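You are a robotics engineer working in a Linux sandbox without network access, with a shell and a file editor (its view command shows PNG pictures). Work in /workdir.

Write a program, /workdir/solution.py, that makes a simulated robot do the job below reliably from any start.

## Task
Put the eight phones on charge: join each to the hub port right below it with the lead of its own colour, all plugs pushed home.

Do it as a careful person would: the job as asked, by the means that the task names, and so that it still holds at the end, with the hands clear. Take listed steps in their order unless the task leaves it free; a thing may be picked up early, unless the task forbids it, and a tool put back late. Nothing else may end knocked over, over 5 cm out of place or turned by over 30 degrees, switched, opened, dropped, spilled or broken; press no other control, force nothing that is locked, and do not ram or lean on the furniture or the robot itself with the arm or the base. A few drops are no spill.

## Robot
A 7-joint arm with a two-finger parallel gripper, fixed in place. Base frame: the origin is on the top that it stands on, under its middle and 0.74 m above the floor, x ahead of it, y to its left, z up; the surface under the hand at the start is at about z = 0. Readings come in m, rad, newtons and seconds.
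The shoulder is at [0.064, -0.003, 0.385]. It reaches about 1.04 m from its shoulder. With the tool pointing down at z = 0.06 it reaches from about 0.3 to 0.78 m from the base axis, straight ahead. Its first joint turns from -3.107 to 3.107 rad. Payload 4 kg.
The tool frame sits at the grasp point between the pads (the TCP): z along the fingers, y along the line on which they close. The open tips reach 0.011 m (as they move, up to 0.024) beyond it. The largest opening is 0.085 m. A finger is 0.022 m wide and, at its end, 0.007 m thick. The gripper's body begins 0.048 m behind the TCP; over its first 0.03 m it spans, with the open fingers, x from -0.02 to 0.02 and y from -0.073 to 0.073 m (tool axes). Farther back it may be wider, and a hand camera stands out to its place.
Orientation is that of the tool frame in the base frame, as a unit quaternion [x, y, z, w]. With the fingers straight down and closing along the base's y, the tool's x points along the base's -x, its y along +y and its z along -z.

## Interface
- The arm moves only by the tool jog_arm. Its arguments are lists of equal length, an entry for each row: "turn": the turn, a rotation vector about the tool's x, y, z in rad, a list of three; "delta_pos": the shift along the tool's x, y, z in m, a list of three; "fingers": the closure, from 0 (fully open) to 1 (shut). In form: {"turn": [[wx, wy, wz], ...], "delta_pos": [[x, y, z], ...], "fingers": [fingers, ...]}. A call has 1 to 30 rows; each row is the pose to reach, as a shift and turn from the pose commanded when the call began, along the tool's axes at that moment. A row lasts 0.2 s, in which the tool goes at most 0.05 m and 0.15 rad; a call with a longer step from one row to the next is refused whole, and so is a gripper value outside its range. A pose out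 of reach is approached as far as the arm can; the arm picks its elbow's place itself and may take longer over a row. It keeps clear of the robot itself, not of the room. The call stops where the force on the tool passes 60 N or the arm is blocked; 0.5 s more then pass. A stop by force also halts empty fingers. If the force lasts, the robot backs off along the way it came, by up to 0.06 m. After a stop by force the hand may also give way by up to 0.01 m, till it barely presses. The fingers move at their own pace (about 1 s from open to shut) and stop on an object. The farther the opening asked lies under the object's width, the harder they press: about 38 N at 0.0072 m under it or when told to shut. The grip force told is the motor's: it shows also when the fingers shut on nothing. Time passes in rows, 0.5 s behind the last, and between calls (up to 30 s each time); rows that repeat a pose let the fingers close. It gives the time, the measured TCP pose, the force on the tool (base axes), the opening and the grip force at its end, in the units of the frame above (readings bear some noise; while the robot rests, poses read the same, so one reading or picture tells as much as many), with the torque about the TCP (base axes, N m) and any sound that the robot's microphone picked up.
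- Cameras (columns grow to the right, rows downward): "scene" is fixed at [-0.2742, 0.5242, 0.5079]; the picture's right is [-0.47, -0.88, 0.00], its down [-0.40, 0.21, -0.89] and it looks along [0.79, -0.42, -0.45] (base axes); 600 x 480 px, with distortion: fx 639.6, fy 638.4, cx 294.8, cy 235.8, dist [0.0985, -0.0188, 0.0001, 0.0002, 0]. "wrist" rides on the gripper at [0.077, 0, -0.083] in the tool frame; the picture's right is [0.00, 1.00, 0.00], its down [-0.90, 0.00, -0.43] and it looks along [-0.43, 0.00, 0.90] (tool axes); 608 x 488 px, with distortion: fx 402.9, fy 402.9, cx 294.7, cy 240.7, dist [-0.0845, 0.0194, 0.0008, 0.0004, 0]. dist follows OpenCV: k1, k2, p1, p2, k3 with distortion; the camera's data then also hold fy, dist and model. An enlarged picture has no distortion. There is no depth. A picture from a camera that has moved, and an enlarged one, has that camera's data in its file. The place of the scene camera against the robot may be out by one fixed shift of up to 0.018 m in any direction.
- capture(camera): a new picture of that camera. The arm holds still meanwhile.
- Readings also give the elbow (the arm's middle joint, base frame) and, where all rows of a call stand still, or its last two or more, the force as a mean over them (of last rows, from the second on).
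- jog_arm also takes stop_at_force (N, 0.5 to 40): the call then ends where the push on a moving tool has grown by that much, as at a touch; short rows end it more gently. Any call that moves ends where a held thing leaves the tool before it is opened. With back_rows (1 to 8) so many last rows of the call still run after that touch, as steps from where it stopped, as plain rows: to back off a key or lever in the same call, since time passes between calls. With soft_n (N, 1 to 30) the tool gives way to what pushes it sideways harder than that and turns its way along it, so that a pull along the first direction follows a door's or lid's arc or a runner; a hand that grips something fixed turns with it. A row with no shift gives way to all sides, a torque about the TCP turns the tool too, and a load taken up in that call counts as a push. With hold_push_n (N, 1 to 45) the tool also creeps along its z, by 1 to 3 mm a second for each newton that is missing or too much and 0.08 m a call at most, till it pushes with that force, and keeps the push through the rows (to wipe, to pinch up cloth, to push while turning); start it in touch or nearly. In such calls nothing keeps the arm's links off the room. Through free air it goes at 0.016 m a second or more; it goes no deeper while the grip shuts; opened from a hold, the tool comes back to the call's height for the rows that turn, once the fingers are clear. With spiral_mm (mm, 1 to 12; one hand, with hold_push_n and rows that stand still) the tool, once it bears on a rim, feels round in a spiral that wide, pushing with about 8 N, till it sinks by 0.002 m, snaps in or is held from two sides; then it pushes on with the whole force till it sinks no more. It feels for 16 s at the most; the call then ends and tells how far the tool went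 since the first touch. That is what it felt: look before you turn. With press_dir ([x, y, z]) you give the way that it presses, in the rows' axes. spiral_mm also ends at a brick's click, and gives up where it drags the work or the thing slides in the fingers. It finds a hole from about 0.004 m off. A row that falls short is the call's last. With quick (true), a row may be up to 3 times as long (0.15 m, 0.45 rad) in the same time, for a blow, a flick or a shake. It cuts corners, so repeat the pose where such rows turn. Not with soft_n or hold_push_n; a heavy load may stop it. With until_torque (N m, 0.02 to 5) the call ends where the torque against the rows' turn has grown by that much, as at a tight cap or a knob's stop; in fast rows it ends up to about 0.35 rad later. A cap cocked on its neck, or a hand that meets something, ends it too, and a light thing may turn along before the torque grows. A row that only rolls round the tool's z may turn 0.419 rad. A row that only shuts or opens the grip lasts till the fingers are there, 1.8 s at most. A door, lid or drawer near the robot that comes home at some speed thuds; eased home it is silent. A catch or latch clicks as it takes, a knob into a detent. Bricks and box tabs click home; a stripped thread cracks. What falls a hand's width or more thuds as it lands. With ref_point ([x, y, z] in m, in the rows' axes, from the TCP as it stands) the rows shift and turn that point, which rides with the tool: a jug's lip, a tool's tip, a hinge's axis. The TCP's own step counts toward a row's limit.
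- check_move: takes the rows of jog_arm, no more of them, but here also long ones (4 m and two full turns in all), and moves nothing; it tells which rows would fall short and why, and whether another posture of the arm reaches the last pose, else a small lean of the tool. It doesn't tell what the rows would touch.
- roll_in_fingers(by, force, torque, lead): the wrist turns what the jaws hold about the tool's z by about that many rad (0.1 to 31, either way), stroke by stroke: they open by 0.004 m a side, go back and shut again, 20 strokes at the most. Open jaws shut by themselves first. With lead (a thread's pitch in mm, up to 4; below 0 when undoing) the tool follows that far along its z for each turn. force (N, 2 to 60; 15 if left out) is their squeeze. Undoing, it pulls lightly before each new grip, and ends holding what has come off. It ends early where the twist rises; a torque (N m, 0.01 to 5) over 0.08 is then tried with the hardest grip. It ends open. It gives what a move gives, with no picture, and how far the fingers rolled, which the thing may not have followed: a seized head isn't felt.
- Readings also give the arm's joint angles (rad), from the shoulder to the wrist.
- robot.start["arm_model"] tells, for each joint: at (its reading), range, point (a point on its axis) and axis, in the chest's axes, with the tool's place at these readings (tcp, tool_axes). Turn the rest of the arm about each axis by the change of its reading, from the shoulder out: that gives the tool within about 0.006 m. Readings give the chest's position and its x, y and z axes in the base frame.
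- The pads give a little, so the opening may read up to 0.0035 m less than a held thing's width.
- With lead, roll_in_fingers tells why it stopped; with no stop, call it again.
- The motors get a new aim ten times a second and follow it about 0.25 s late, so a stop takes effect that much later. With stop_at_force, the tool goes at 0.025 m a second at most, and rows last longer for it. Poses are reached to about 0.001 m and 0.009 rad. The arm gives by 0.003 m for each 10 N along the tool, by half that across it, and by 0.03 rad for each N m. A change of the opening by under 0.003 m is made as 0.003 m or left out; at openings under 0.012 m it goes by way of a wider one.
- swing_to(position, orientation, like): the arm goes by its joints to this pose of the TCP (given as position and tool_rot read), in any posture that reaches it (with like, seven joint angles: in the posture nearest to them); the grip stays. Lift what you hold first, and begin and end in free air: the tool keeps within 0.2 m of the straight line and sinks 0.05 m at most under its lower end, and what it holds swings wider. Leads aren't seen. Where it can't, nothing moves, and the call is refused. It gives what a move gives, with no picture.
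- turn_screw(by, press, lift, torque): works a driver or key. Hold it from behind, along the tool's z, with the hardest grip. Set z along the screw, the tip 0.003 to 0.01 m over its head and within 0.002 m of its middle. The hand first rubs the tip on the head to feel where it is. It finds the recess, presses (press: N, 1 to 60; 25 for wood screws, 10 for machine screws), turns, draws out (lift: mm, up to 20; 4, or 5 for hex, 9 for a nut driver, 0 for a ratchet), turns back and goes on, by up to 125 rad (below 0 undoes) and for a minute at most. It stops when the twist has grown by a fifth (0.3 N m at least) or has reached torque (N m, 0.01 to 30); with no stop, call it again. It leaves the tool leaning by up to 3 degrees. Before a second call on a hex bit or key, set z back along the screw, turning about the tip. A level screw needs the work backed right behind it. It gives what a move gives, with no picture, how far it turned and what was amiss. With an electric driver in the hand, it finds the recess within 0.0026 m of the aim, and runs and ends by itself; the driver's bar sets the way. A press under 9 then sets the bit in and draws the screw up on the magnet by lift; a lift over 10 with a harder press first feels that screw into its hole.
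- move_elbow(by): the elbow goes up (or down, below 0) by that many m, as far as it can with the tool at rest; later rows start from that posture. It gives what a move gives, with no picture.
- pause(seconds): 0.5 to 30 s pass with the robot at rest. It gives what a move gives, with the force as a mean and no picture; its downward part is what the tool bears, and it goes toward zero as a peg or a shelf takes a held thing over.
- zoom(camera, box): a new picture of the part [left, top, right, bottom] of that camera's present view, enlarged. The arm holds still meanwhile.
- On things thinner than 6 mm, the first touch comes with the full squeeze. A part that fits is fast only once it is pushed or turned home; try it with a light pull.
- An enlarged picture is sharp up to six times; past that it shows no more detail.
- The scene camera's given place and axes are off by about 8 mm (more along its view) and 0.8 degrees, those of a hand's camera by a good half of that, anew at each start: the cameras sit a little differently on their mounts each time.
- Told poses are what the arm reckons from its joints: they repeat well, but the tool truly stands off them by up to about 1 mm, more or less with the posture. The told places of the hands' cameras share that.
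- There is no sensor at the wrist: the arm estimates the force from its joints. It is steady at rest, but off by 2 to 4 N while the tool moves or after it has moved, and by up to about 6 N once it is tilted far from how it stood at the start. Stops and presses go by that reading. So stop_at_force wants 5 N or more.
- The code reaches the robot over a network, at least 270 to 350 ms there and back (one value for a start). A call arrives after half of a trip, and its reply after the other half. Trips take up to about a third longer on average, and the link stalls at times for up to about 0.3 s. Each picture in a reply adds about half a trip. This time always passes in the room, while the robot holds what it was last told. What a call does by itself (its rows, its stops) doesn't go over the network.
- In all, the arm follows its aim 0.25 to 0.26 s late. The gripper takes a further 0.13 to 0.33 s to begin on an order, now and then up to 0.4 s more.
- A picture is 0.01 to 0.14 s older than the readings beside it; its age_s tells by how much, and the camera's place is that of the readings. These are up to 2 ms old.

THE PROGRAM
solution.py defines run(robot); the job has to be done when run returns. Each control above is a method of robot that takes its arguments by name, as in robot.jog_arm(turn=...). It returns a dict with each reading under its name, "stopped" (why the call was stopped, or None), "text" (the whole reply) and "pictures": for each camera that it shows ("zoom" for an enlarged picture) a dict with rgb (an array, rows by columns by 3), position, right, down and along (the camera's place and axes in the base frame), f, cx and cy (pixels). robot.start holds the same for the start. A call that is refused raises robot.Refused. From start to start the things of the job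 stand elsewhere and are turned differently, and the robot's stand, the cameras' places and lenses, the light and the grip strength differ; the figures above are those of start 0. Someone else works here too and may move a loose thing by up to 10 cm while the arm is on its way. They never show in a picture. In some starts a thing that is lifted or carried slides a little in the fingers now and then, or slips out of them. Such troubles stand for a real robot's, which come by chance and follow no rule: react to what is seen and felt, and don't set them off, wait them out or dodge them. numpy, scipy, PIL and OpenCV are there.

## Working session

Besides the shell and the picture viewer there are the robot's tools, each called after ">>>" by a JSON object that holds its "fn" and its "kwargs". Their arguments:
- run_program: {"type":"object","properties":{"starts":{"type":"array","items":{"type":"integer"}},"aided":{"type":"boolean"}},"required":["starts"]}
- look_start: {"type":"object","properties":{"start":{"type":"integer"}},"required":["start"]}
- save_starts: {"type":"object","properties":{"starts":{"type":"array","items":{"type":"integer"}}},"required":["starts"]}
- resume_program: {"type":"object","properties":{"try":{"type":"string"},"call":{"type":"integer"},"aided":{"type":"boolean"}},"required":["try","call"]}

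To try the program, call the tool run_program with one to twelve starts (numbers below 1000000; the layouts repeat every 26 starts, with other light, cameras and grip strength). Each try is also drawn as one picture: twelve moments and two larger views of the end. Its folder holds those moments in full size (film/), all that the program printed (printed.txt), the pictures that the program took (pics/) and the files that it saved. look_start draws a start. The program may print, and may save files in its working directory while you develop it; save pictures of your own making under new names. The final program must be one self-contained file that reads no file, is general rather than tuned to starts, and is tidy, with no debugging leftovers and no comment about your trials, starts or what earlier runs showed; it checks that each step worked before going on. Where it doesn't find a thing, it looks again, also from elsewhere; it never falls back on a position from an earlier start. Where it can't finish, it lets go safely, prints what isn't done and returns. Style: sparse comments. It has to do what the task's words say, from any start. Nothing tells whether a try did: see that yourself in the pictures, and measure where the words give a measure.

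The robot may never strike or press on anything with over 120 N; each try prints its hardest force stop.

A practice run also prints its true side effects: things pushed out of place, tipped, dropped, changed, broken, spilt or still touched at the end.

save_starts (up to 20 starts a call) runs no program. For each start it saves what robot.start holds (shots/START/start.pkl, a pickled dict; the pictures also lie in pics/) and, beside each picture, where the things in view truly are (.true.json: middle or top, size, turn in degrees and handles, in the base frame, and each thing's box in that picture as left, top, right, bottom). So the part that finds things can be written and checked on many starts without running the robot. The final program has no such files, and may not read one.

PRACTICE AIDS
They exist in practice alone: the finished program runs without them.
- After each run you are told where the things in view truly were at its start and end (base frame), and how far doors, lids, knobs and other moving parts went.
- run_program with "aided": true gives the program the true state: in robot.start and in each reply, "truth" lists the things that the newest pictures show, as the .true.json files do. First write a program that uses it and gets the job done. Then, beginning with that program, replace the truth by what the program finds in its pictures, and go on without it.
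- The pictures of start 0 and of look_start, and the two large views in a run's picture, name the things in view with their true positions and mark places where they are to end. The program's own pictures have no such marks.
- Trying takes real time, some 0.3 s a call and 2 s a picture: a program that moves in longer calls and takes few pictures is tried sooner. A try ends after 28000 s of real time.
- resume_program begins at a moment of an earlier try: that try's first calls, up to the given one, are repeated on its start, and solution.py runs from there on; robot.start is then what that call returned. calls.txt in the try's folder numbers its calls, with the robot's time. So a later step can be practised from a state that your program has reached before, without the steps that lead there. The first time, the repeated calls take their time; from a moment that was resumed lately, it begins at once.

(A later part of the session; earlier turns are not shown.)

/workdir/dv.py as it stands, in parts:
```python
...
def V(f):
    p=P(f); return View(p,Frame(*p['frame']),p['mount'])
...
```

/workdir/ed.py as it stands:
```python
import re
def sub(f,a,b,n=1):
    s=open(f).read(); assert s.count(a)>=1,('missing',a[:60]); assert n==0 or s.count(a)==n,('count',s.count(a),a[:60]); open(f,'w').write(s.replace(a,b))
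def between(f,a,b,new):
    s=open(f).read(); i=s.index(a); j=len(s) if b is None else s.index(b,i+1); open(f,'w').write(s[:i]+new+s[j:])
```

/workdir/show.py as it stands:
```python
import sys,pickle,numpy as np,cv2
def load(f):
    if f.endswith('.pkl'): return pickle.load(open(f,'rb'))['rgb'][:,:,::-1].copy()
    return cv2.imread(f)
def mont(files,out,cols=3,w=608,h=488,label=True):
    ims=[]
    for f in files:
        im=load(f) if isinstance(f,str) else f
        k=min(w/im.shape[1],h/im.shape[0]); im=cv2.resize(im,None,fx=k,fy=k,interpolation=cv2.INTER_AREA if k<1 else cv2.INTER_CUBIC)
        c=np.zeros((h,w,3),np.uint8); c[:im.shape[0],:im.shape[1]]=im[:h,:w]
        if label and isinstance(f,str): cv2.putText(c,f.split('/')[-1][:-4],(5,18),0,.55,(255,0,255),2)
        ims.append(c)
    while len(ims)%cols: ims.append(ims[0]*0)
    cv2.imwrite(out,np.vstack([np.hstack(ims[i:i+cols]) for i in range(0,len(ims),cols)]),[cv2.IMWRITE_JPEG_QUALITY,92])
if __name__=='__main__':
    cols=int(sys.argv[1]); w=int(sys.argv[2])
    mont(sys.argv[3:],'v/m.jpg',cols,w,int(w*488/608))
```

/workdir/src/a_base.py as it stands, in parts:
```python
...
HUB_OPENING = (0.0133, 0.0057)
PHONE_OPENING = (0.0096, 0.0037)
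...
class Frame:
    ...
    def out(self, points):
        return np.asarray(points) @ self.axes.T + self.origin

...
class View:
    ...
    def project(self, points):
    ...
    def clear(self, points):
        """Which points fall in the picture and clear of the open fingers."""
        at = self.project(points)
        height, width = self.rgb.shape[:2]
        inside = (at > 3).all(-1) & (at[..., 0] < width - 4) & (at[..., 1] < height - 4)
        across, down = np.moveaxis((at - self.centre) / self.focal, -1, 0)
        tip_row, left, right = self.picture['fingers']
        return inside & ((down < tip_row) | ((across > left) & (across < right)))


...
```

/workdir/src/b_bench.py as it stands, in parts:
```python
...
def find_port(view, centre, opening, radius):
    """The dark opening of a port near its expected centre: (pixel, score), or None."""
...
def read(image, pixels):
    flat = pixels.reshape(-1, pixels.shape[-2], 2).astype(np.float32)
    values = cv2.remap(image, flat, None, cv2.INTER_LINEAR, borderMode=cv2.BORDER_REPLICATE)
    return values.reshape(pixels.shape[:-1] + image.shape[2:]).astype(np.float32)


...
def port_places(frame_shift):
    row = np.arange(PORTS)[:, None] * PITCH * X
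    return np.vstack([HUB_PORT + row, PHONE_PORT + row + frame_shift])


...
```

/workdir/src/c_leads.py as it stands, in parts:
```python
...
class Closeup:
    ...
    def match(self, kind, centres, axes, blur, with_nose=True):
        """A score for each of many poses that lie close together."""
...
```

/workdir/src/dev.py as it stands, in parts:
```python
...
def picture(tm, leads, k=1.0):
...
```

View /workdir/v/m.jpg

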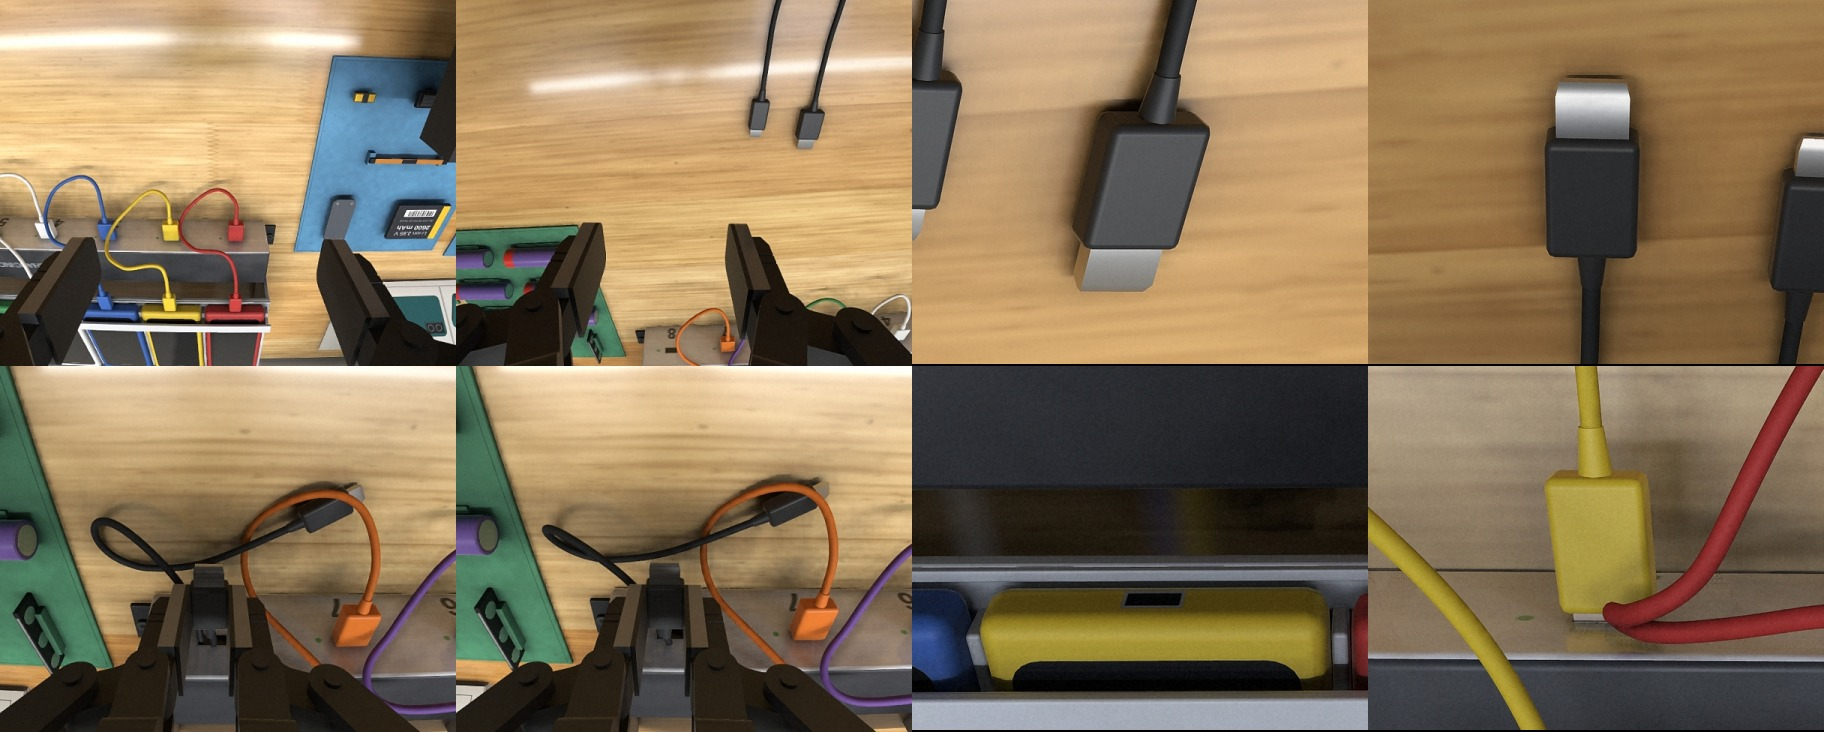

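```bash
cd /workdir && python3 - <<'EOF'
from ed import *
sub('src/a_base.py',"tip_row, left, right = self.picture['fingers']","tip_row, left, right = self.picture.get('fingers', (np.inf, 0, 0))")
EOF
cat > t15.py <<'EOF'
from dv import *
import re
pl=port_places(np.zeros(3)); A={}
for d in sorted(glob.glob('runs/030_*')):
    L=open(d+'/log.txt').read().split('\n'); pend=[]; k=0; out=[]; kind=None; first=False
    for l in L:
        m=re.match(r'\[(\d+)\|(\d+)\] +(\S+) *(.*)',l)
        if not m: continue
        n=int(m[2]); w=m[4].split()
        if m[3]=='standoff': pend.append((n,w[0],float(w[1])))
        if m[3]=='inspect':
            for n,kd,s in pend:
                j=int(w[0]); v=V(d+'/p%03d.pkl'%n); r=find_port(v,pl[j+8*(kd=='small')],HUB_OPENING if kd=='wide' else PHONE_OPENING,0.003)
                A.setdefault((kd,j==7,s>0.595),[]).append(round(r[1],2) if r else 0)
            pend=[]
        if m[3]=='===': k=int(w[1])
        if m[3]=='grip': kind=w[0]; first=True
        if m[3]=='before' and first:
            first=False; v=V(d+'/p%03d.pkl'%n); v.picture['fingers']=(9,0,0); c=pl[k+8*(kind=='small')]
            r=find_port(v,c,HUB_OPENING if kind=='wide' else PHONE_OPENING,0.003)
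            if r:
                J=np.array([v.project(c+0.001*a)-v.project(c) for a in (X,Z)]).T; e=np.linalg.solve(J,r[0]-v.project(c)); out.append('%d%s %.2f(%.1f,%.1f)'%(k,kind[0],r[1],*e))
            else: out.append('%d%s -'%(k,kind[0]))
    print(d[9:],' '.join(out))
for key,v in sorted(A.items()): print(key,len(v),sorted(v)[:4],sorted(v)[-4:])
EOF
python3 t15.py
```

```text
start10 0w 0.97(-0.2,-0.2) 0s 0.94(-0.2,-0.0) 1w 0.81(0.0,1.6) 1s 0.75(-0.3,0.3) 2w 0.69(0.3,2.3) 2s 0.92(-0.4,-0.3) 3w 0.90(0.0,0.6) 3s 0.96(-0.1,0.0) 4w 0.77(-0.1,1.5) 4s 0.79(-0.2,-0.2) 5w 0.94(-0.1,-0.0) 5s 0.93(-0.2,-0.3) 6w 0.77(0.1,1.3) 6s 0.94(0.0,-0.5) 7w 0.73(-0.1,2.0) 7s 0.89(-0.4,-0.4)
start13 0w 0.88(-0.2,0.7) 0s 0.90(-0.1,0.3) 1w 0.78(-0.0,1.5) 1s 0.90(-0.1,0.2) 2w 0.88(0.1,1.0) 2s 0.65(-0.4,0.7) 3w 0.86(-0.2,1.3) 3s 0.94(-0.1,0.2) 4w 0.62(-0.1,2.3) 4s 0.90(-0.3,0.1) 5w 0.77(-0.1,1.8) 5w 0.90(0.0,0.5) 5s 0.90(-0.3,0.2) 6w 0.80(-0.1,0.7) 6s 0.93(-0.5,-0.0) 7w 0.67(0.1,2.4) 7s 0.82(-0.3,0.3)
start14 0w 0.94(0.1,0.1) 0s 0.92(-0.0,-0.2) 1w 0.77(0.2,1.2) 1s 0.90(0.3,-0.1) 2w 0.87(0.1,0.4) 2s 0.77(0.2,-0.3) 3w 0.92(-0.1,0.2) 3s 0.96(-0.2,-0.4) 4w 0.88(0.1,0.4) 4s 0.92(0.1,-0.5) 5w 0.82(-0.1,1.0) 5s 0.62(0.2,-0.0) 6w 0.85(-0.0,0.5) 6s 0.95(-0.0,-0.8) 7w 0.89(-0.2,0.3)
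start15 0w 0.91(0.4,0.7) 0s 0.91(0.4,-0.1) 1w 0.95(0.1,0.5) 1w 0.81(0.5,1.2) 1s 0.95(0.3,0.0) 2w 0.79(0.3,0.9) 2s 0.87(0.2,-0.0) 3w 0.82(0.1,1.3) 3s 0.94(0.2,-0.0) 4w 0.78(0.4,1.3) 4s 0.92(0.1,-0.2) 5w 0.78(0.1,1.4) 5s 0.90(0.1,0.1) 6w 0.71(0.0,2.1) 6s 0.91(0.1,-0.3) 7w 0.69(0.3,0.1)
start16 0w 0.92(-0.1,0.1) 0s 0.93(-0.3,-0.7) 1w 0.90(0.1,0.3) 1s 0.95(-0.3,-0.2) 2w 0.92(0.0,0.2) 2s 0.87(-0.1,-0.4) 3w 0.89(-0.1,0.5) 3s 0.90(-0.2,-0.4) 4w 0.80(-0.2,1.2) 4s 0.91(-0.0,-0.4) 5w 0.76(0.3,1.4) 5s 0.93(-0.2,-0.6) 6w 0.79(0.1,1.0) 6s 0.67(-0.0,0.9) 7w - 7s 0.53(-0.3,2.6)
start6 0w 0.97(0.5,-0.8) 0s 0.90(0.1,0.2) 1w 0.93(0.5,-0.3) 1s 0.93(0.1,0.3) 2w 0.95(0.0,-1.1) 2s 0.94(-0.0,-0.2) 3w 0.93(0.2,-0.3) 3s 0.91(-0.4,0.1) 4w 0.80(-0.3,0.7) 4s 0.90(-0.4,-0.1) 5w 0.85(-0.6,1.0) 5s 0.92(-1.0,0.0) 6w 0.90(-0.7,0.6) 6s 0.91(-1.3,0.7) 7w 0.70(-1.1,2.3) 7w - 7s 0.55(-1.7,1.0) 7w 0.83(-1.4,1.8) 7w 0.93(-1.5,0.7) 7s 0.69(-1.1,0.2)
start7 0w 0.85(-0.0,1.2) 0s 0.91(0.0,-0.1) 1w 0.92(0.3,0.6) 1s 0.84(0.3,0.2) 2w 0.91(0.1,0.9) 2s 0.92(0.0,-0.1) 3w 0.67(0.1,2.8) 3s 0.81(0.2,0.8) 4w 0.80(0.1,1.7) 4s 0.80(0.1,0.1) 5w 0.87(-0.1,0.9) 5w 0.91(0.2,0.6) 5s 0.90(0.1,-0.1) 6w 0.92(0.2,0.4) 6s 0.67(-0.0,0.9) 7w 0.73(0.0,1.7) 7s 0.52(0.1,0.2)
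start9 0w 0.82(-0.1,0.6) 0s 0.92(-0.2,-0.6) 1w 0.73(-0.1,1.2) 1s 0.94(-0.1,-0.5) 2w 0.77(-0.2,1.0) 2s 0.93(-0.4,-0.5) 3w 0.84(-0.0,0.5) 3s 0.97(0.0,-0.5) 4w 0.79(-0.1,1.0) 4s 0.90(-0.3,-0.4) 5w 0.60(-0.4,2.7) 5s 0.95(-0.3,-0.7) 6w 0.92(-0.3,-0.3) 6s 0.91(-0.3,-0.0) 7w -
('small', False, False) 119 [0.89, 0.9, 0.9, 0.91] [0.97, 0.97, 0.98, 0.98]
('small', False, True) 175 [0, 0, 0, 0] [0, 0, 0, 0]
('small', True, False) 91 [0, 0.86, 0.86, 0.87] [0.91, 0.92, 0.92, 0.92]
('small', True, True) 11 [0, 0, 0, 0] [0, 0, 0, 0.89]
('wide', False, False) 60 [0, 0, 0, 0] [0, 0, 0, 0]
('wide', False, True) 234 [0, 0, 0, 0] [0, 0, 0, 0]
('wide', True, False) 44 [0, 0, 0, 0] [0, 0, 0, 0]
('wide', True, True) 58 [0, 0, 0, 0] [0, 0, 0, 0]
```

```bash
cd /workdir && wc -l src/*.py && cat src/a_base.py
```

```text
  273 src/a_base.py
  239 src/b_bench.py
  359 src/c_leads.py
  225 src/d_hand.py
   52 src/dev.py
  255 src/e_job.py
 1403 total
"""Join eight phones to the hub ports below them, each with the lead of its colour.

The bench frame has its origin on the table under the first hub port: x runs along the
hub, y into the ports, z up. The hand works with its camera behind the plug.
"""
from collections import namedtuple

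import cv2
import numpy as np
from scipy import ndimage
from scipy.optimize import least_squares, linear_sum_assignment
from scipy.spatial.transform import Rotation

X, Y, Z = np.eye(3)

PORTS = 8
PITCH = 0.066
HUB_PORT = np.array([0.0, 0.0, 0.032])
PHONE_PORT = np.array([0.0, 0.054, 0.0788])
HUB_OPENING = (0.0133, 0.0057)
PHONE_OPENING = (0.0096, 0.0037)

OPENING = 0.0853
TIP_SHUT = 0.0238
TIP_OPEN = 0.011
FINGER_HALF = 0.011
FINGER_THICK = 0.0073
SHOULDER = np.array([0.06, 0.0, 0.385])
WRIST_TO_TCP = 0.3095
WRIST_REACH = (0.267, 0.725)


class Trouble(Exception):
    """The job cannot go on."""


class Setback(Exception):
    """A step has failed, and may be tried again."""


def turn_z(angle):
    return Rotation.from_rotvec(angle * Z).as_matrix()


def wrap(angle):
    return (angle + np.pi) % (2 * np.pi) - np.pi


def tool_axes(yaw=0.0, tilt=0.0):
    """The tool behind a plug that points along y turned by yaw, leaning back by tilt."""
    z = np.array([0.0, np.sin(tilt), -np.cos(tilt)])
    x = np.array([0.0, -np.cos(tilt), -np.sin(tilt)])
    return turn_z(yaw) @ np.column_stack([x, np.cross(z, x), z])


class Frame:
    def __init__(self, origin=(0.0, 0.0, 0.0), yaw=0.0):
        self.origin, self.yaw = np.array(origin, float), float(yaw)
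        self.axes = turn_z(yaw)

    def out(self, points):
        return np.asarray(points) @ self.axes.T + self.origin

    def into(self, points):
        return (np.asarray(points) - self.origin) @ self.axes


class View:
    """A wrist picture, with its camera placed in a given frame and its mount corrected."""

    def __init__(self, picture, frame, mount_error):
        self.picture = picture
        self.rgb = picture['rgb']
        told = np.column_stack([picture[k] for k in ('right', 'down', 'along')])
        self.origin = frame.into(picture['position'] + told @ mount_error[:3])
        self.axes = frame.axes.T @ told @ Rotation.from_rotvec(mount_error[3:]).as_matrix()
        self.focal = np.array([picture['f'], picture.get('fy', picture['f'])])
        self.centre = np.array([picture['cx'], picture['cy']])
        self.dist = np.array(picture.get('dist', np.zeros(5)), float)

    def project(self, points):
        p = (np.asarray(points) - self.origin) @ self.axes
        depth = np.maximum(p[..., 2], 1e-3)
        x, y = np.clip(p[..., 0] / depth, -1.3, 1.3), np.clip(p[..., 1] / depth, -1.3, 1.3)
        k1, k2, p1, p2, k3 = self.dist
        r = x * x + y * y
        gain = 1 + r * (k1 + r * (k2 + r * k3))
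        xy = np.stack([x * gain + 2 * p1 * x * y + p2 * (r + 2 * x * x),
                       y * gain + p1 * (r + 2 * y * y) + 2 * p2 * x * y], -1)
        return xy * self.focal + self.centre

    def sample(self, points, image=None):
        return read(self.rgb if image is None else image, self.project(points))

    def clear(self, points):
        """Which points fall in the picture and clear of the open fingers."""
        at = self.project(points)
        height, width = self.rgb.shape[:2]
        inside = (at > 3).all(-1) & (at[..., 0] < width - 4) & (at[..., 1] < height - 4)
        across, down = np.moveaxis((at - self.centre) / self.focal, -1, 0)
        tip_row, left, right = self.picture.get('fingers', (np.inf, 0, 0))
        return inside & ((down < tip_row) | ((across > left) & (across < right)))


def grid(origin, along_columns, along_rows, columns, rows):
    return (np.asarray(origin) + np.arange(columns)[None, :, None] * along_columns
            + np.arange(rows)[:, None, None] * along_rows)


class Arm:
    """Moves in the working frame, and keeps track of the commanded pose."""

    def __init__(self, robot):
        self.robot = robot
        self.reading = robot.start
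        self.frame = Frame()
        self.mount_error = np.zeros(6)
        self.calibrated = False
        self.closure = 0.0
        self.yaw = 0.0
        self.picture = None
        self.resync()

    @property
    def position(self):
        return self.frame.into(self.reading['position'])

    @property
    def axes(self):
        return self.frame.axes.T @ Rotation.from_quat(self.reading['tool_rot']).as_matrix()

    @property
    def tilt(self):
        return float(np.arcsin(self.axes[:, 2] @ turn_z(self.yaw) @ Y))

    @property
    def force(self):
        return np.array(self.reading['force']) @ self.frame.axes

    @property
    def width(self):
        return self.reading['gripper_width']

    def use_frame(self, frame):
        self.yaw += self.frame.yaw - frame.yaw
        self.frame = frame
        self.resync()

    def resync(self):
        self.aim, self.aim_axes, self.doubt = self.position, self.axes, 1.0

    def stretch(self, position, axes):
        """How far the wrist would be outside its range of reach; at most 0 within it."""
        wrist = self.frame.out(np.asarray(position) - axes[:, 2] * WRIST_TO_TCP)
        distance = np.linalg.norm(wrist - SHOULDER)
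        return max(WRIST_REACH[0] - distance, distance - WRIST_REACH[1])

    def within_reach(self, position, axes):
        """The pose, leant about the fingertips toward or from the shoulder as far as the reach demands."""
        outward = (position - self.frame.into(SHOULDER)) * [1, 1, 0]
        pivot = np.cross(outward, Z) / np.linalg.norm(outward) * np.sign(np.linalg.norm(outward) - 0.5)
        for angle in np.arange(0, 0.8, 0.004):
            leant = Rotation.from_rotvec(angle * pivot).as_matrix() @ axes
            shifted = position + 0.02 * (axes - leant)[:, 2]
            if self.stretch(shifted, leant) < 0:
                break
        return shifted, leant

    def wound(self, yaw, position):
        """The yaw, counted the way round that the last joint can turn."""
        outward = position - self.frame.into(SHOULDER)
        least = np.arctan2(outward[1], outward[0]) - np.pi / 2 - 0.4
        return least + (yaw - least) % (2 * np.pi)

    def travel(self, *poses, step=0.04, **options):
        """Go through (position, yaw, tilt) poses, where a stop is a setback."""
        path, last = [], np.r_[self.aim, self.yaw, self.tilt]
        for position, yaw, tilt in poses:
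            goal = np.r_[position, yaw, tilt]
            count = max(np.linalg.norm((goal - last)[:3]) / step, np.linalg.norm((goal - last)[3:]) / 0.11)
            path += [(state[:3], tool_axes(*state[3:])) for state in np.linspace(last, goal, int(count) + 2)[1:]]
            last = goal
        if not self.follow(path, **options):
            raise Setback(self.reading['stopped'])

    def follow(self, poses, step=0.04, turn_step=0.12, hold=0, **options):
        """Go through (position, axes) poses along straight lines; False if it was stopped."""
        rows = []
        position, axes = self.aim, self.aim_axes
        for pose in poses:
            goal, goal_axes = self.within_reach(*pose)
            shift = goal - position
            turn = Rotation.from_matrix(goal_axes @ axes.T).as_rotvec()
            count = int(max(1, np.ceil(np.linalg.norm(shift) / step),
                            np.ceil(np.linalg.norm(turn) / turn_step)))
            rows += [(position + shift * t, Rotation.from_rotvec(turn * t).as_matrix() @ axes)
                     for t in np.arange(1, count + 1) / count]
            position, axes = rows[-1]
        rows += rows[-1:] * hold
        while rows:
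            count = 1
            while count < min(len(rows), 30) and np.trace(rows[count][1] @ self.aim_axes.T) > -0.5:
                count += 1
            if not self.jog(rows[:count], **options):
                return False
            rows = rows[count:]
        return True

    def jog(self, rows, loaded=False, **options):
        start, start_axes = self.aim, self.aim_axes
        self.reading = self.robot.jog_arm(
            turn=[Rotation.from_matrix(start_axes.T @ axes).as_rotvec().tolist() for _, axes in rows],
            delta_pos=[((position - start) @ start_axes).tolist() for position, _ in rows],
            fingers=[self.closure] * len(rows), **options)
        self.aim, self.aim_axes = rows[-1]
        self.yaw += wrap(np.arctan2(-self.axes[1, 1], -self.axes[0, 1]) - self.yaw)
        if self.reading['stopped']:
            self.resync()
            return False
        if not loaded:
            self.doubt += 0.02 + (np.linalg.norm(self.aim - start) / 0.15) ** 2
            error = self.position - self.aim
            gain = 1.0 if np.linalg.norm(error) > 0.003 else self.doubt / (self.doubt + 1)
            self.doubt = max(self.doubt * (1 - gain), 0.1)
            self.aim = self.aim + gain * error
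            lean = Rotation.from_matrix(self.axes @ self.aim_axes.T).as_rotvec()
            gain = 1.0 if np.linalg.norm(lean) > 0.03 else 0.3
            self.aim_axes = Rotation.from_rotvec(gain * lean).as_matrix() @ self.aim_axes
        return True

    def move(self, position, axes=None, **options):
        return self.follow([(position, self.aim_axes if axes is None else axes)], **options)

    def set_opening(self, width):
        self.closure = float(np.clip(1 - width / OPENING, 0, 1))

    def swing(self, position, yaw, tilt):
        """Take up the posture with the elbow high and the last joint wound to the working side."""
        goal = self.frame.out(position)
        bearing = np.arctan2(goal[1], goal[0] - SHOULDER[0])
        self.reading = self.robot.swing_to(
            position=goal.tolist(),
            orientation=Rotation.from_matrix(self.frame.axes @ tool_axes(yaw, tilt)).as_quat().tolist(),
            like=[bearing, 0.5, 0.0, 1.5, 0.0, 1.1, max(yaw + self.frame.yaw - bearing - np.pi / 2, -2.9)])
        self.yaw = yaw
        self.resync()

    def view(self, picture):
        return View(picture, self.frame, self.mount_error)

    def look(self):
        picture = self.picture = dict(self.robot.capture(camera='wrist')['pictures']['wrist'])
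        picture['tool'] = (self.frame.out(self.position), self.frame.axes @ self.axes)
        view = self.view(picture)
        tip = TIP_OPEN + (TIP_SHUT - TIP_OPEN) * np.sqrt(max(1 - self.width / OPENING, 0))
        margin = 0.002 if self.calibrated else 0.012
        corners = np.array([[FINGER_HALF, 0, tip + margin],
                            [-FINGER_HALF, margin - self.width / 2, tip],
                            [-FINGER_HALF, self.width / 2 - margin, tip]])
        at = (view.project(self.position + corners @ self.axes.T) - view.centre) / view.focal
        picture['fingers'] = (at[0, 1], at[1, 0], at[2, 0])
        return view

    def zoom(self, point):
        """An enlarged picture of what lies around a point, aimed by way of the last plain picture."""
        origin, axes = self.picture['tool']
        view = View(self.picture, Frame(), self.mount_error)
        point = origin + axes @ ((point - self.position) @ self.axes)
        size = np.array(view.rgb.shape[1::-1])
        half = size * min(0.026 / np.linalg.norm(point - view.origin), 0.4)
        middle = np.clip(view.project(point), half, size - half)
        box = np.round(np.r_[middle - half, middle + half]).astype(int).tolist()
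        return self.view(self.robot.zoom(camera='wrist', box=box)['pictures']['zoom'])
```

```bash
cd /workdir && cat src/b_bench.py
```

```text
# Finding the rack, and calibrating the camera on its ports and on the fingers

def rack_pattern(points):
    """Brightness of the rack and hub from above (1 or -1; 0 where it is not known)."""
    x, y = points[..., 0], points[..., 1]
    along = np.abs(x - PITCH * (PORTS - 1) / 2) - PITCH * PORTS / 2
    off_phone = np.abs((x + PITCH / 2) % PITCH - PITCH / 2)
    pattern = np.where((along < 0.025) & (y > -0.035) & (y < 0.21), 1.0, 0.0)
    pattern[(along < 0.004) & (y > -0.022) & (y < 0.19)] = 0
    pattern[(along < 0) & (y > -0.004) & (y < 0.04)] = -1
    pattern[(along < 0) & (y > 0.068) & (y < 0.186)] = 1
    pattern[(along < 0) & (y > 0.081) & (y < 0.175) & (off_phone < 0.025)] = -1
    return pattern


def find_rack(view):
    """Match the rack's pattern in a picture from above. Returns a score and a frame."""
    res, half = 0.005, 64
    ahead = view.axes[:, 2] * (view.origin[2] - 0.085) / -view.axes[2, 2]
    corner = np.append((view.origin + ahead)[:2] - 130 * res, 0.085)
    points = grid(corner, res * X, res * Y, 260, 260)
    value = cv2.GaussianBlur(view.rgb, (0, 0), 1.2).max(2)
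    seen = view.clear(points).astype(np.float32)
    image = np.sqrt(view.sample(points, value)) * seen
    middle = np.array([PITCH * (PORTS - 1) / 2, 0.09, 0.0])
    offsets = grid([-half * res, -half * res, 0], res * X, res * Y, 2 * half + 1, 2 * half + 1)

    def total(a, b):
        return cv2.filter2D(a, -1, b, borderType=cv2.BORDER_CONSTANT)

    def match(yaw):
        pattern = rack_pattern(offsets @ turn_z(yaw) + middle).astype(np.float32)
        known = np.abs(pattern)
        count = total(seen, known) + 1
        mean_image, mean_pattern = total(image, known) / count, total(seen, pattern) / count
        spread = (total(image ** 2, known) / count - mean_image ** 2) * (1 - mean_pattern ** 2)
        score = (total(image, pattern) / count - mean_image * mean_pattern)
        score = score / np.sqrt(np.maximum(spread, 0.5)) * np.minimum(count / known.sum() / 0.8, 1)
        row, column = np.unravel_index(score.argmax(), score.shape)
        return float(score.max()), yaw, points[row, column] * [1, 1, 0]

    best = max((match(yaw) for yaw in np.radians(np.arange(-180, 180, 4))), key=lambda m: m[0])
    score, yaw, centre = max((match(best[1] + d) for d in np.radians(np.arange(-3, 4))),
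                             key=lambda m: m[0])
    return score, Frame(centre - turn_z(yaw) @ middle, yaw)


def find_port(view, centre, opening, radius):
    """The dark opening of a port near its expected centre: (pixel, score), or None."""
    res = 0.00025
    half = np.round(np.array(opening) / 2 / res).astype(int)
    rim = (6, 4) if opening == HUB_OPENING else (3, 3)
    template = np.ones(2 * (half + rim)[::-1] + 1, np.float32)
    template[rim[1]:-rim[1], rim[0]:-rim[0]] = 0
    reach = half + rim + int(radius / res)
    points = grid(centre - res * (reach[0] * X + reach[1] * Z), res * X, res * Z, *(2 * reach + 1))
    sight = centre - view.origin
    if sight[1] < 0.35 * np.linalg.norm(sight) or not view.clear(points[::reach[1], ::reach[0]]).all():
        return None
    patch = view.sample(points).mean(2)
    score = cv2.matchTemplate(patch, cv2.GaussianBlur(template, (0, 0), 1.5), cv2.TM_CCOEFF_NORMED)
    row, column = np.unravel_index(score.argmax(), score.shape)
    if not (0 < row < score.shape[0] - 1 and 0 < column < score.shape[1] - 1):
        return None
    shift = [peak(score[row], column), peak(score[:, column], row)] - (np.array(score.shape) - 1) / 2
    return view.project(centre + res * (shift[0] * X + shift[1] * Z)), float(score.max())


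def peak(values, index):
    before, at, after = values[index - 1:index + 2]
    return index + np.clip(0.5 * (before - after) / min(before - 2 * at + after, -1e-9), -0.5, 0.5)


def finger_edges():
    """Points on the open fingers' outline in the tool frame, with edge and outward directions."""
    inner, outer, side, tip = 0.0419, 0.05, 0.0096, 0.0096
    edges = (([side, inner + 0.002, tip], Y, 0.004, Z),
             ([side, outer, tip - 0.008], Z, 0.006, Y),
             ([0.007 - side, inner, tip], X, 0.011, -Y),
             ([-side, inner, tip - 0.028], Z, 0.022, -Y))
    return np.array([np.array([start + t * along, along, outward]) * [1, mirror, 1]
                     for mirror in (-1, 1) for start, along, length, outward in edges
                     for t in np.linspace(0, length, 6)]).transpose(1, 0, 2)


def outline(view, points, along, outward):
    """Where points on edges fall in the picture, and the edges' outward unit normals there."""
    at, on, out = (view.project(points + 1e-4 * d) for d in (0, along, outward))
    normal = (on - at) @ np.array([[0.0, 1.0], [-1.0, 0.0]])
    normal *= np.sign(((out - at) * normal).sum(1))[:, None] / np.linalg.norm(normal, axis=1)[:, None]
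    return at, normal


def read(image, pixels):
    flat = pixels.reshape(-1, pixels.shape[-2], 2).astype(np.float32)
    values = cv2.remap(image, flat, None, cv2.INTER_LINEAR, borderMode=cv2.BORDER_REPLICATE)
    return values.reshape(pixels.shape[:-1] + image.shape[2:]).astype(np.float32)


def find_fingers(pictures):
    """Pixels and normals of the fingers' outline, from pictures with various backgrounds."""
    image = np.max([p['rgb'].max(2) for p in pictures], 0).astype(np.float32)
    level = np.log(cv2.GaussianBlur(image, (0, 0), 1.5) + 20)
    slopes = np.pad(np.gradient(level)[::-1], ((0, 0), (120, 120), (120, 120)))
    origin, axes = pictures[0]['tool']
    points, along, outward = finger_edges() @ axes.T

    def match(ahead):
        view = View(pictures[0], Frame(), np.array([0, 0, ahead, 0, 0, 0]))
        at, normal = outline(view, origin + points, along, outward)
        score = sum(np.clip(np.tensordot(n, slopes[:, v:v + 161, u:u + 161], 1), -0.1, 0.1)
                    for (u, v), n in zip(np.round(at).astype(int) + 40, normal))
        row, column = np.unravel_index(score.argmax(), score.shape)
        return score.max(), at + [column - 80, row - 80], normal

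    _, at, normal = max(map(match, np.arange(-0.018, 0.0181, 0.001)), key=lambda m: m[0])
    steps = np.arange(-5, 5.1, 0.25)
    profile = read(image, at[:, None] + steps[:, None] * normal[:, None])
    slope = ndimage.gaussian_filter1d(profile, 3, order=1, mode='nearest')
    offset = [steps[0] + 0.25 * peak(s, 1 + s[1:-1].argmax()) for s in slope]
    return at + np.array(offset)[:, None] * normal, normal


def port_places(frame_shift):
    row = np.arange(PORTS)[:, None] * PITCH * X
    return np.vstack([HUB_PORT + row, PHONE_PORT + row + frame_shift])


def calibrate(pictures, frame):
    """Fit the camera's mount and the bench frame. Returns both, and the phones' ports."""
    points = finger_edges()[0]
    fingers, normal = find_fingers(pictures)

    def finger_misfit(state):
        misfit = []
        for picture in pictures:
            origin, axes = picture['tool']
            at = View(picture, Frame(), state[:6]).project(origin + points @ axes.T)
            misfit.append(((at - fingers) * normal).sum(1))
        return np.mean(misfit, 0)

    def misfit(state, sightings):
        bench = Frame(state[6:9], state[9])
        places = port_places(state[10:13])
        ports = [(View(pictures[i], bench, state[:6]).project(places[list(seen)])
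                  - np.array(list(seen.values()))).ravel() for i, seen in sightings.items()]
        return np.concatenate(ports + [finger_misfit(state), (state - prior) / spread])

    prior = np.r_[np.zeros(6), frame.origin, frame.yaw, np.zeros(3)]
    spread = np.array([0.02] * 3 + [0.02] * 3 + [0.05, 0.05, 0.001, 0.2] + [0.003] * 3)
    shift = least_squares(lambda s: finger_misfit(np.r_[s, 0, 0, 0]), np.zeros(3), x_scale=0.01).x
    state = np.r_[shift, prior[3:]]
    for radius, count in ((0.014, PORTS), (0.004, 2 * PORTS), (0.002, 2 * PORTS)):
        places = port_places(state[10:13])
        sightings = {}
        for i, picture in enumerate(pictures):
            view = View(picture, Frame(state[6:9], state[9]), state[:6])
            for k in range(count):
                port = find_port(view, places[k], HUB_OPENING if k < PORTS else PHONE_OPENING, radius)
                if port and port[1] > 0.65:
                    sightings.setdefault(i, {})[k] = port[0]
        if not sightings:
            return None
        state = least_squares(misfit, state, args=(sightings,), loss='cauchy', f_scale=0.7,
                              x_scale=spread).x
    bench = Frame(state[6:9], state[9])
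    places = port_places(state[10:13])
    sideways = [[] for _ in places]
    for i, seen in sightings.items():
        view = View(pictures[i], bench, state[:6])
        for k, pixel in seen.items():
            at = view.project(places[k])
            if np.linalg.norm(pixel - at) < (1.5 if k < PORTS else 4):
                step = view.project(places[k] + 0.001 * X) - at
                sideways[k].append(0.001 * (pixel - at) @ step / (step @ step))
    note('calib', state, [len(s) for s in sideways], np.array([np.median(s or [0]) for s in sideways]) * 1000, np.abs(finger_misfit(state)).mean(), np.median(np.abs(misfit(state, sightings))))
    if not all(sideways[:PORTS]):
        return None
    places[PORTS:, 0] += [np.median(s) if len(s) > 1 else 0.0 for s in sideways[PORTS:]]
    return state[:6], bench, places[PORTS:]


def phone_colours(views, ports):
    """The colour of each phone's case beside its port."""
    colours = []
    for port in ports:
        points = port + np.outer([-20, -16, -12, -9, 9, 12, 16, 20], 0.001 * X)
        near = sorted(views, key=lambda view: np.linalg.norm(view.origin - port))
        colours.append(np.median([view.sample(points) for view in near if view.clear(points).all()][:3], (0, 1)))
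    return colours


def viewing_pose(arm, position, yaw, tilt):
    """The nearest pose within reach, found by drawing the wrist toward or from the shoulder."""
    position, axes = np.array(position, float), tool_axes(yaw, tilt)
    for _ in range(40):
        if arm.stretch(position, axes) < -0.005:
            break
        away = (position - axes[:, 2] * WRIST_TO_TCP - arm.frame.into(SHOULDER)) * [1, 1, 0]
        distance = np.linalg.norm(away)
        position += away / distance * (0.008 if distance < 0.4 else -0.008)
    return position, axes


def survey(arm):
    """Find the bench and calibrate; leaves the arm in the bench frame."""
    for bearing in (0.35, -0.45, 1.0, -1.1, 0.0):
        arm.use_frame(Frame())
        arm.set_opening(OPENING)
        arm.swing(turn_z(bearing) @ [0.48, 0.0, 0.42], bearing - 0.35, 0.0)
        score, frame = find_rack(arm.look())
        note('rack', score, frame.origin, frame.yaw)
        if score < 0.45 or frame.into(SHOULDER)[1] > 0.05:
            continue
        arm.use_frame(frame)
        arm.move(*viewing_pose(arm, [0.23, 0.02, 0.42], 0.0, -0.15))
        score, better = find_rack(arm.look())
        note('rack', score, better.origin, better.yaw)
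        if score < 0.55:
            continue
        arm.use_frame(Frame(frame.out(better.origin), frame.yaw + better.yaw))
        pictures = []
        for x, y, z, yaw, tilt in ((0.04, -0.04, 0.16, 0.0, 0.3), (0.07, 0.02, 0.15, 0.0, 0.35),
                                   (0.18, -0.03, 0.14, 0.45, 0.3), (0.2, 0.02, 0.15, 0.0, 0.4),
                                   (0.3, -0.03, 0.14, -0.45, 0.3), (0.33, 0.02, 0.15, 0.0, 0.45),
                                   (0.44, 0.01, 0.15, 0.0, 0.5), (0.42, -0.07, 0.12, 0.0, 0.45),
                                   (0.25, -0.2, 0.22, 0.0, 0.1), (0.15, -0.25, 0.25, 0.0, -0.1)):
            arm.move(*viewing_pose(arm, [x, y, z], yaw, tilt))
            pictures.append(arm.look().picture)
        result = calibrate(pictures, arm.frame)
        if result:
            arm.mount_error, bench, phone_ports = result
            arm.calibrated = True
            arm.use_frame(bench)
            return phone_ports, phone_colours([arm.view(p) for p in pictures], phone_ports)
        arm.move(arm.aim * [1, 1, 0] + 0.35 * Z)
    raise Trouble('the rack and its hub were not found')
```

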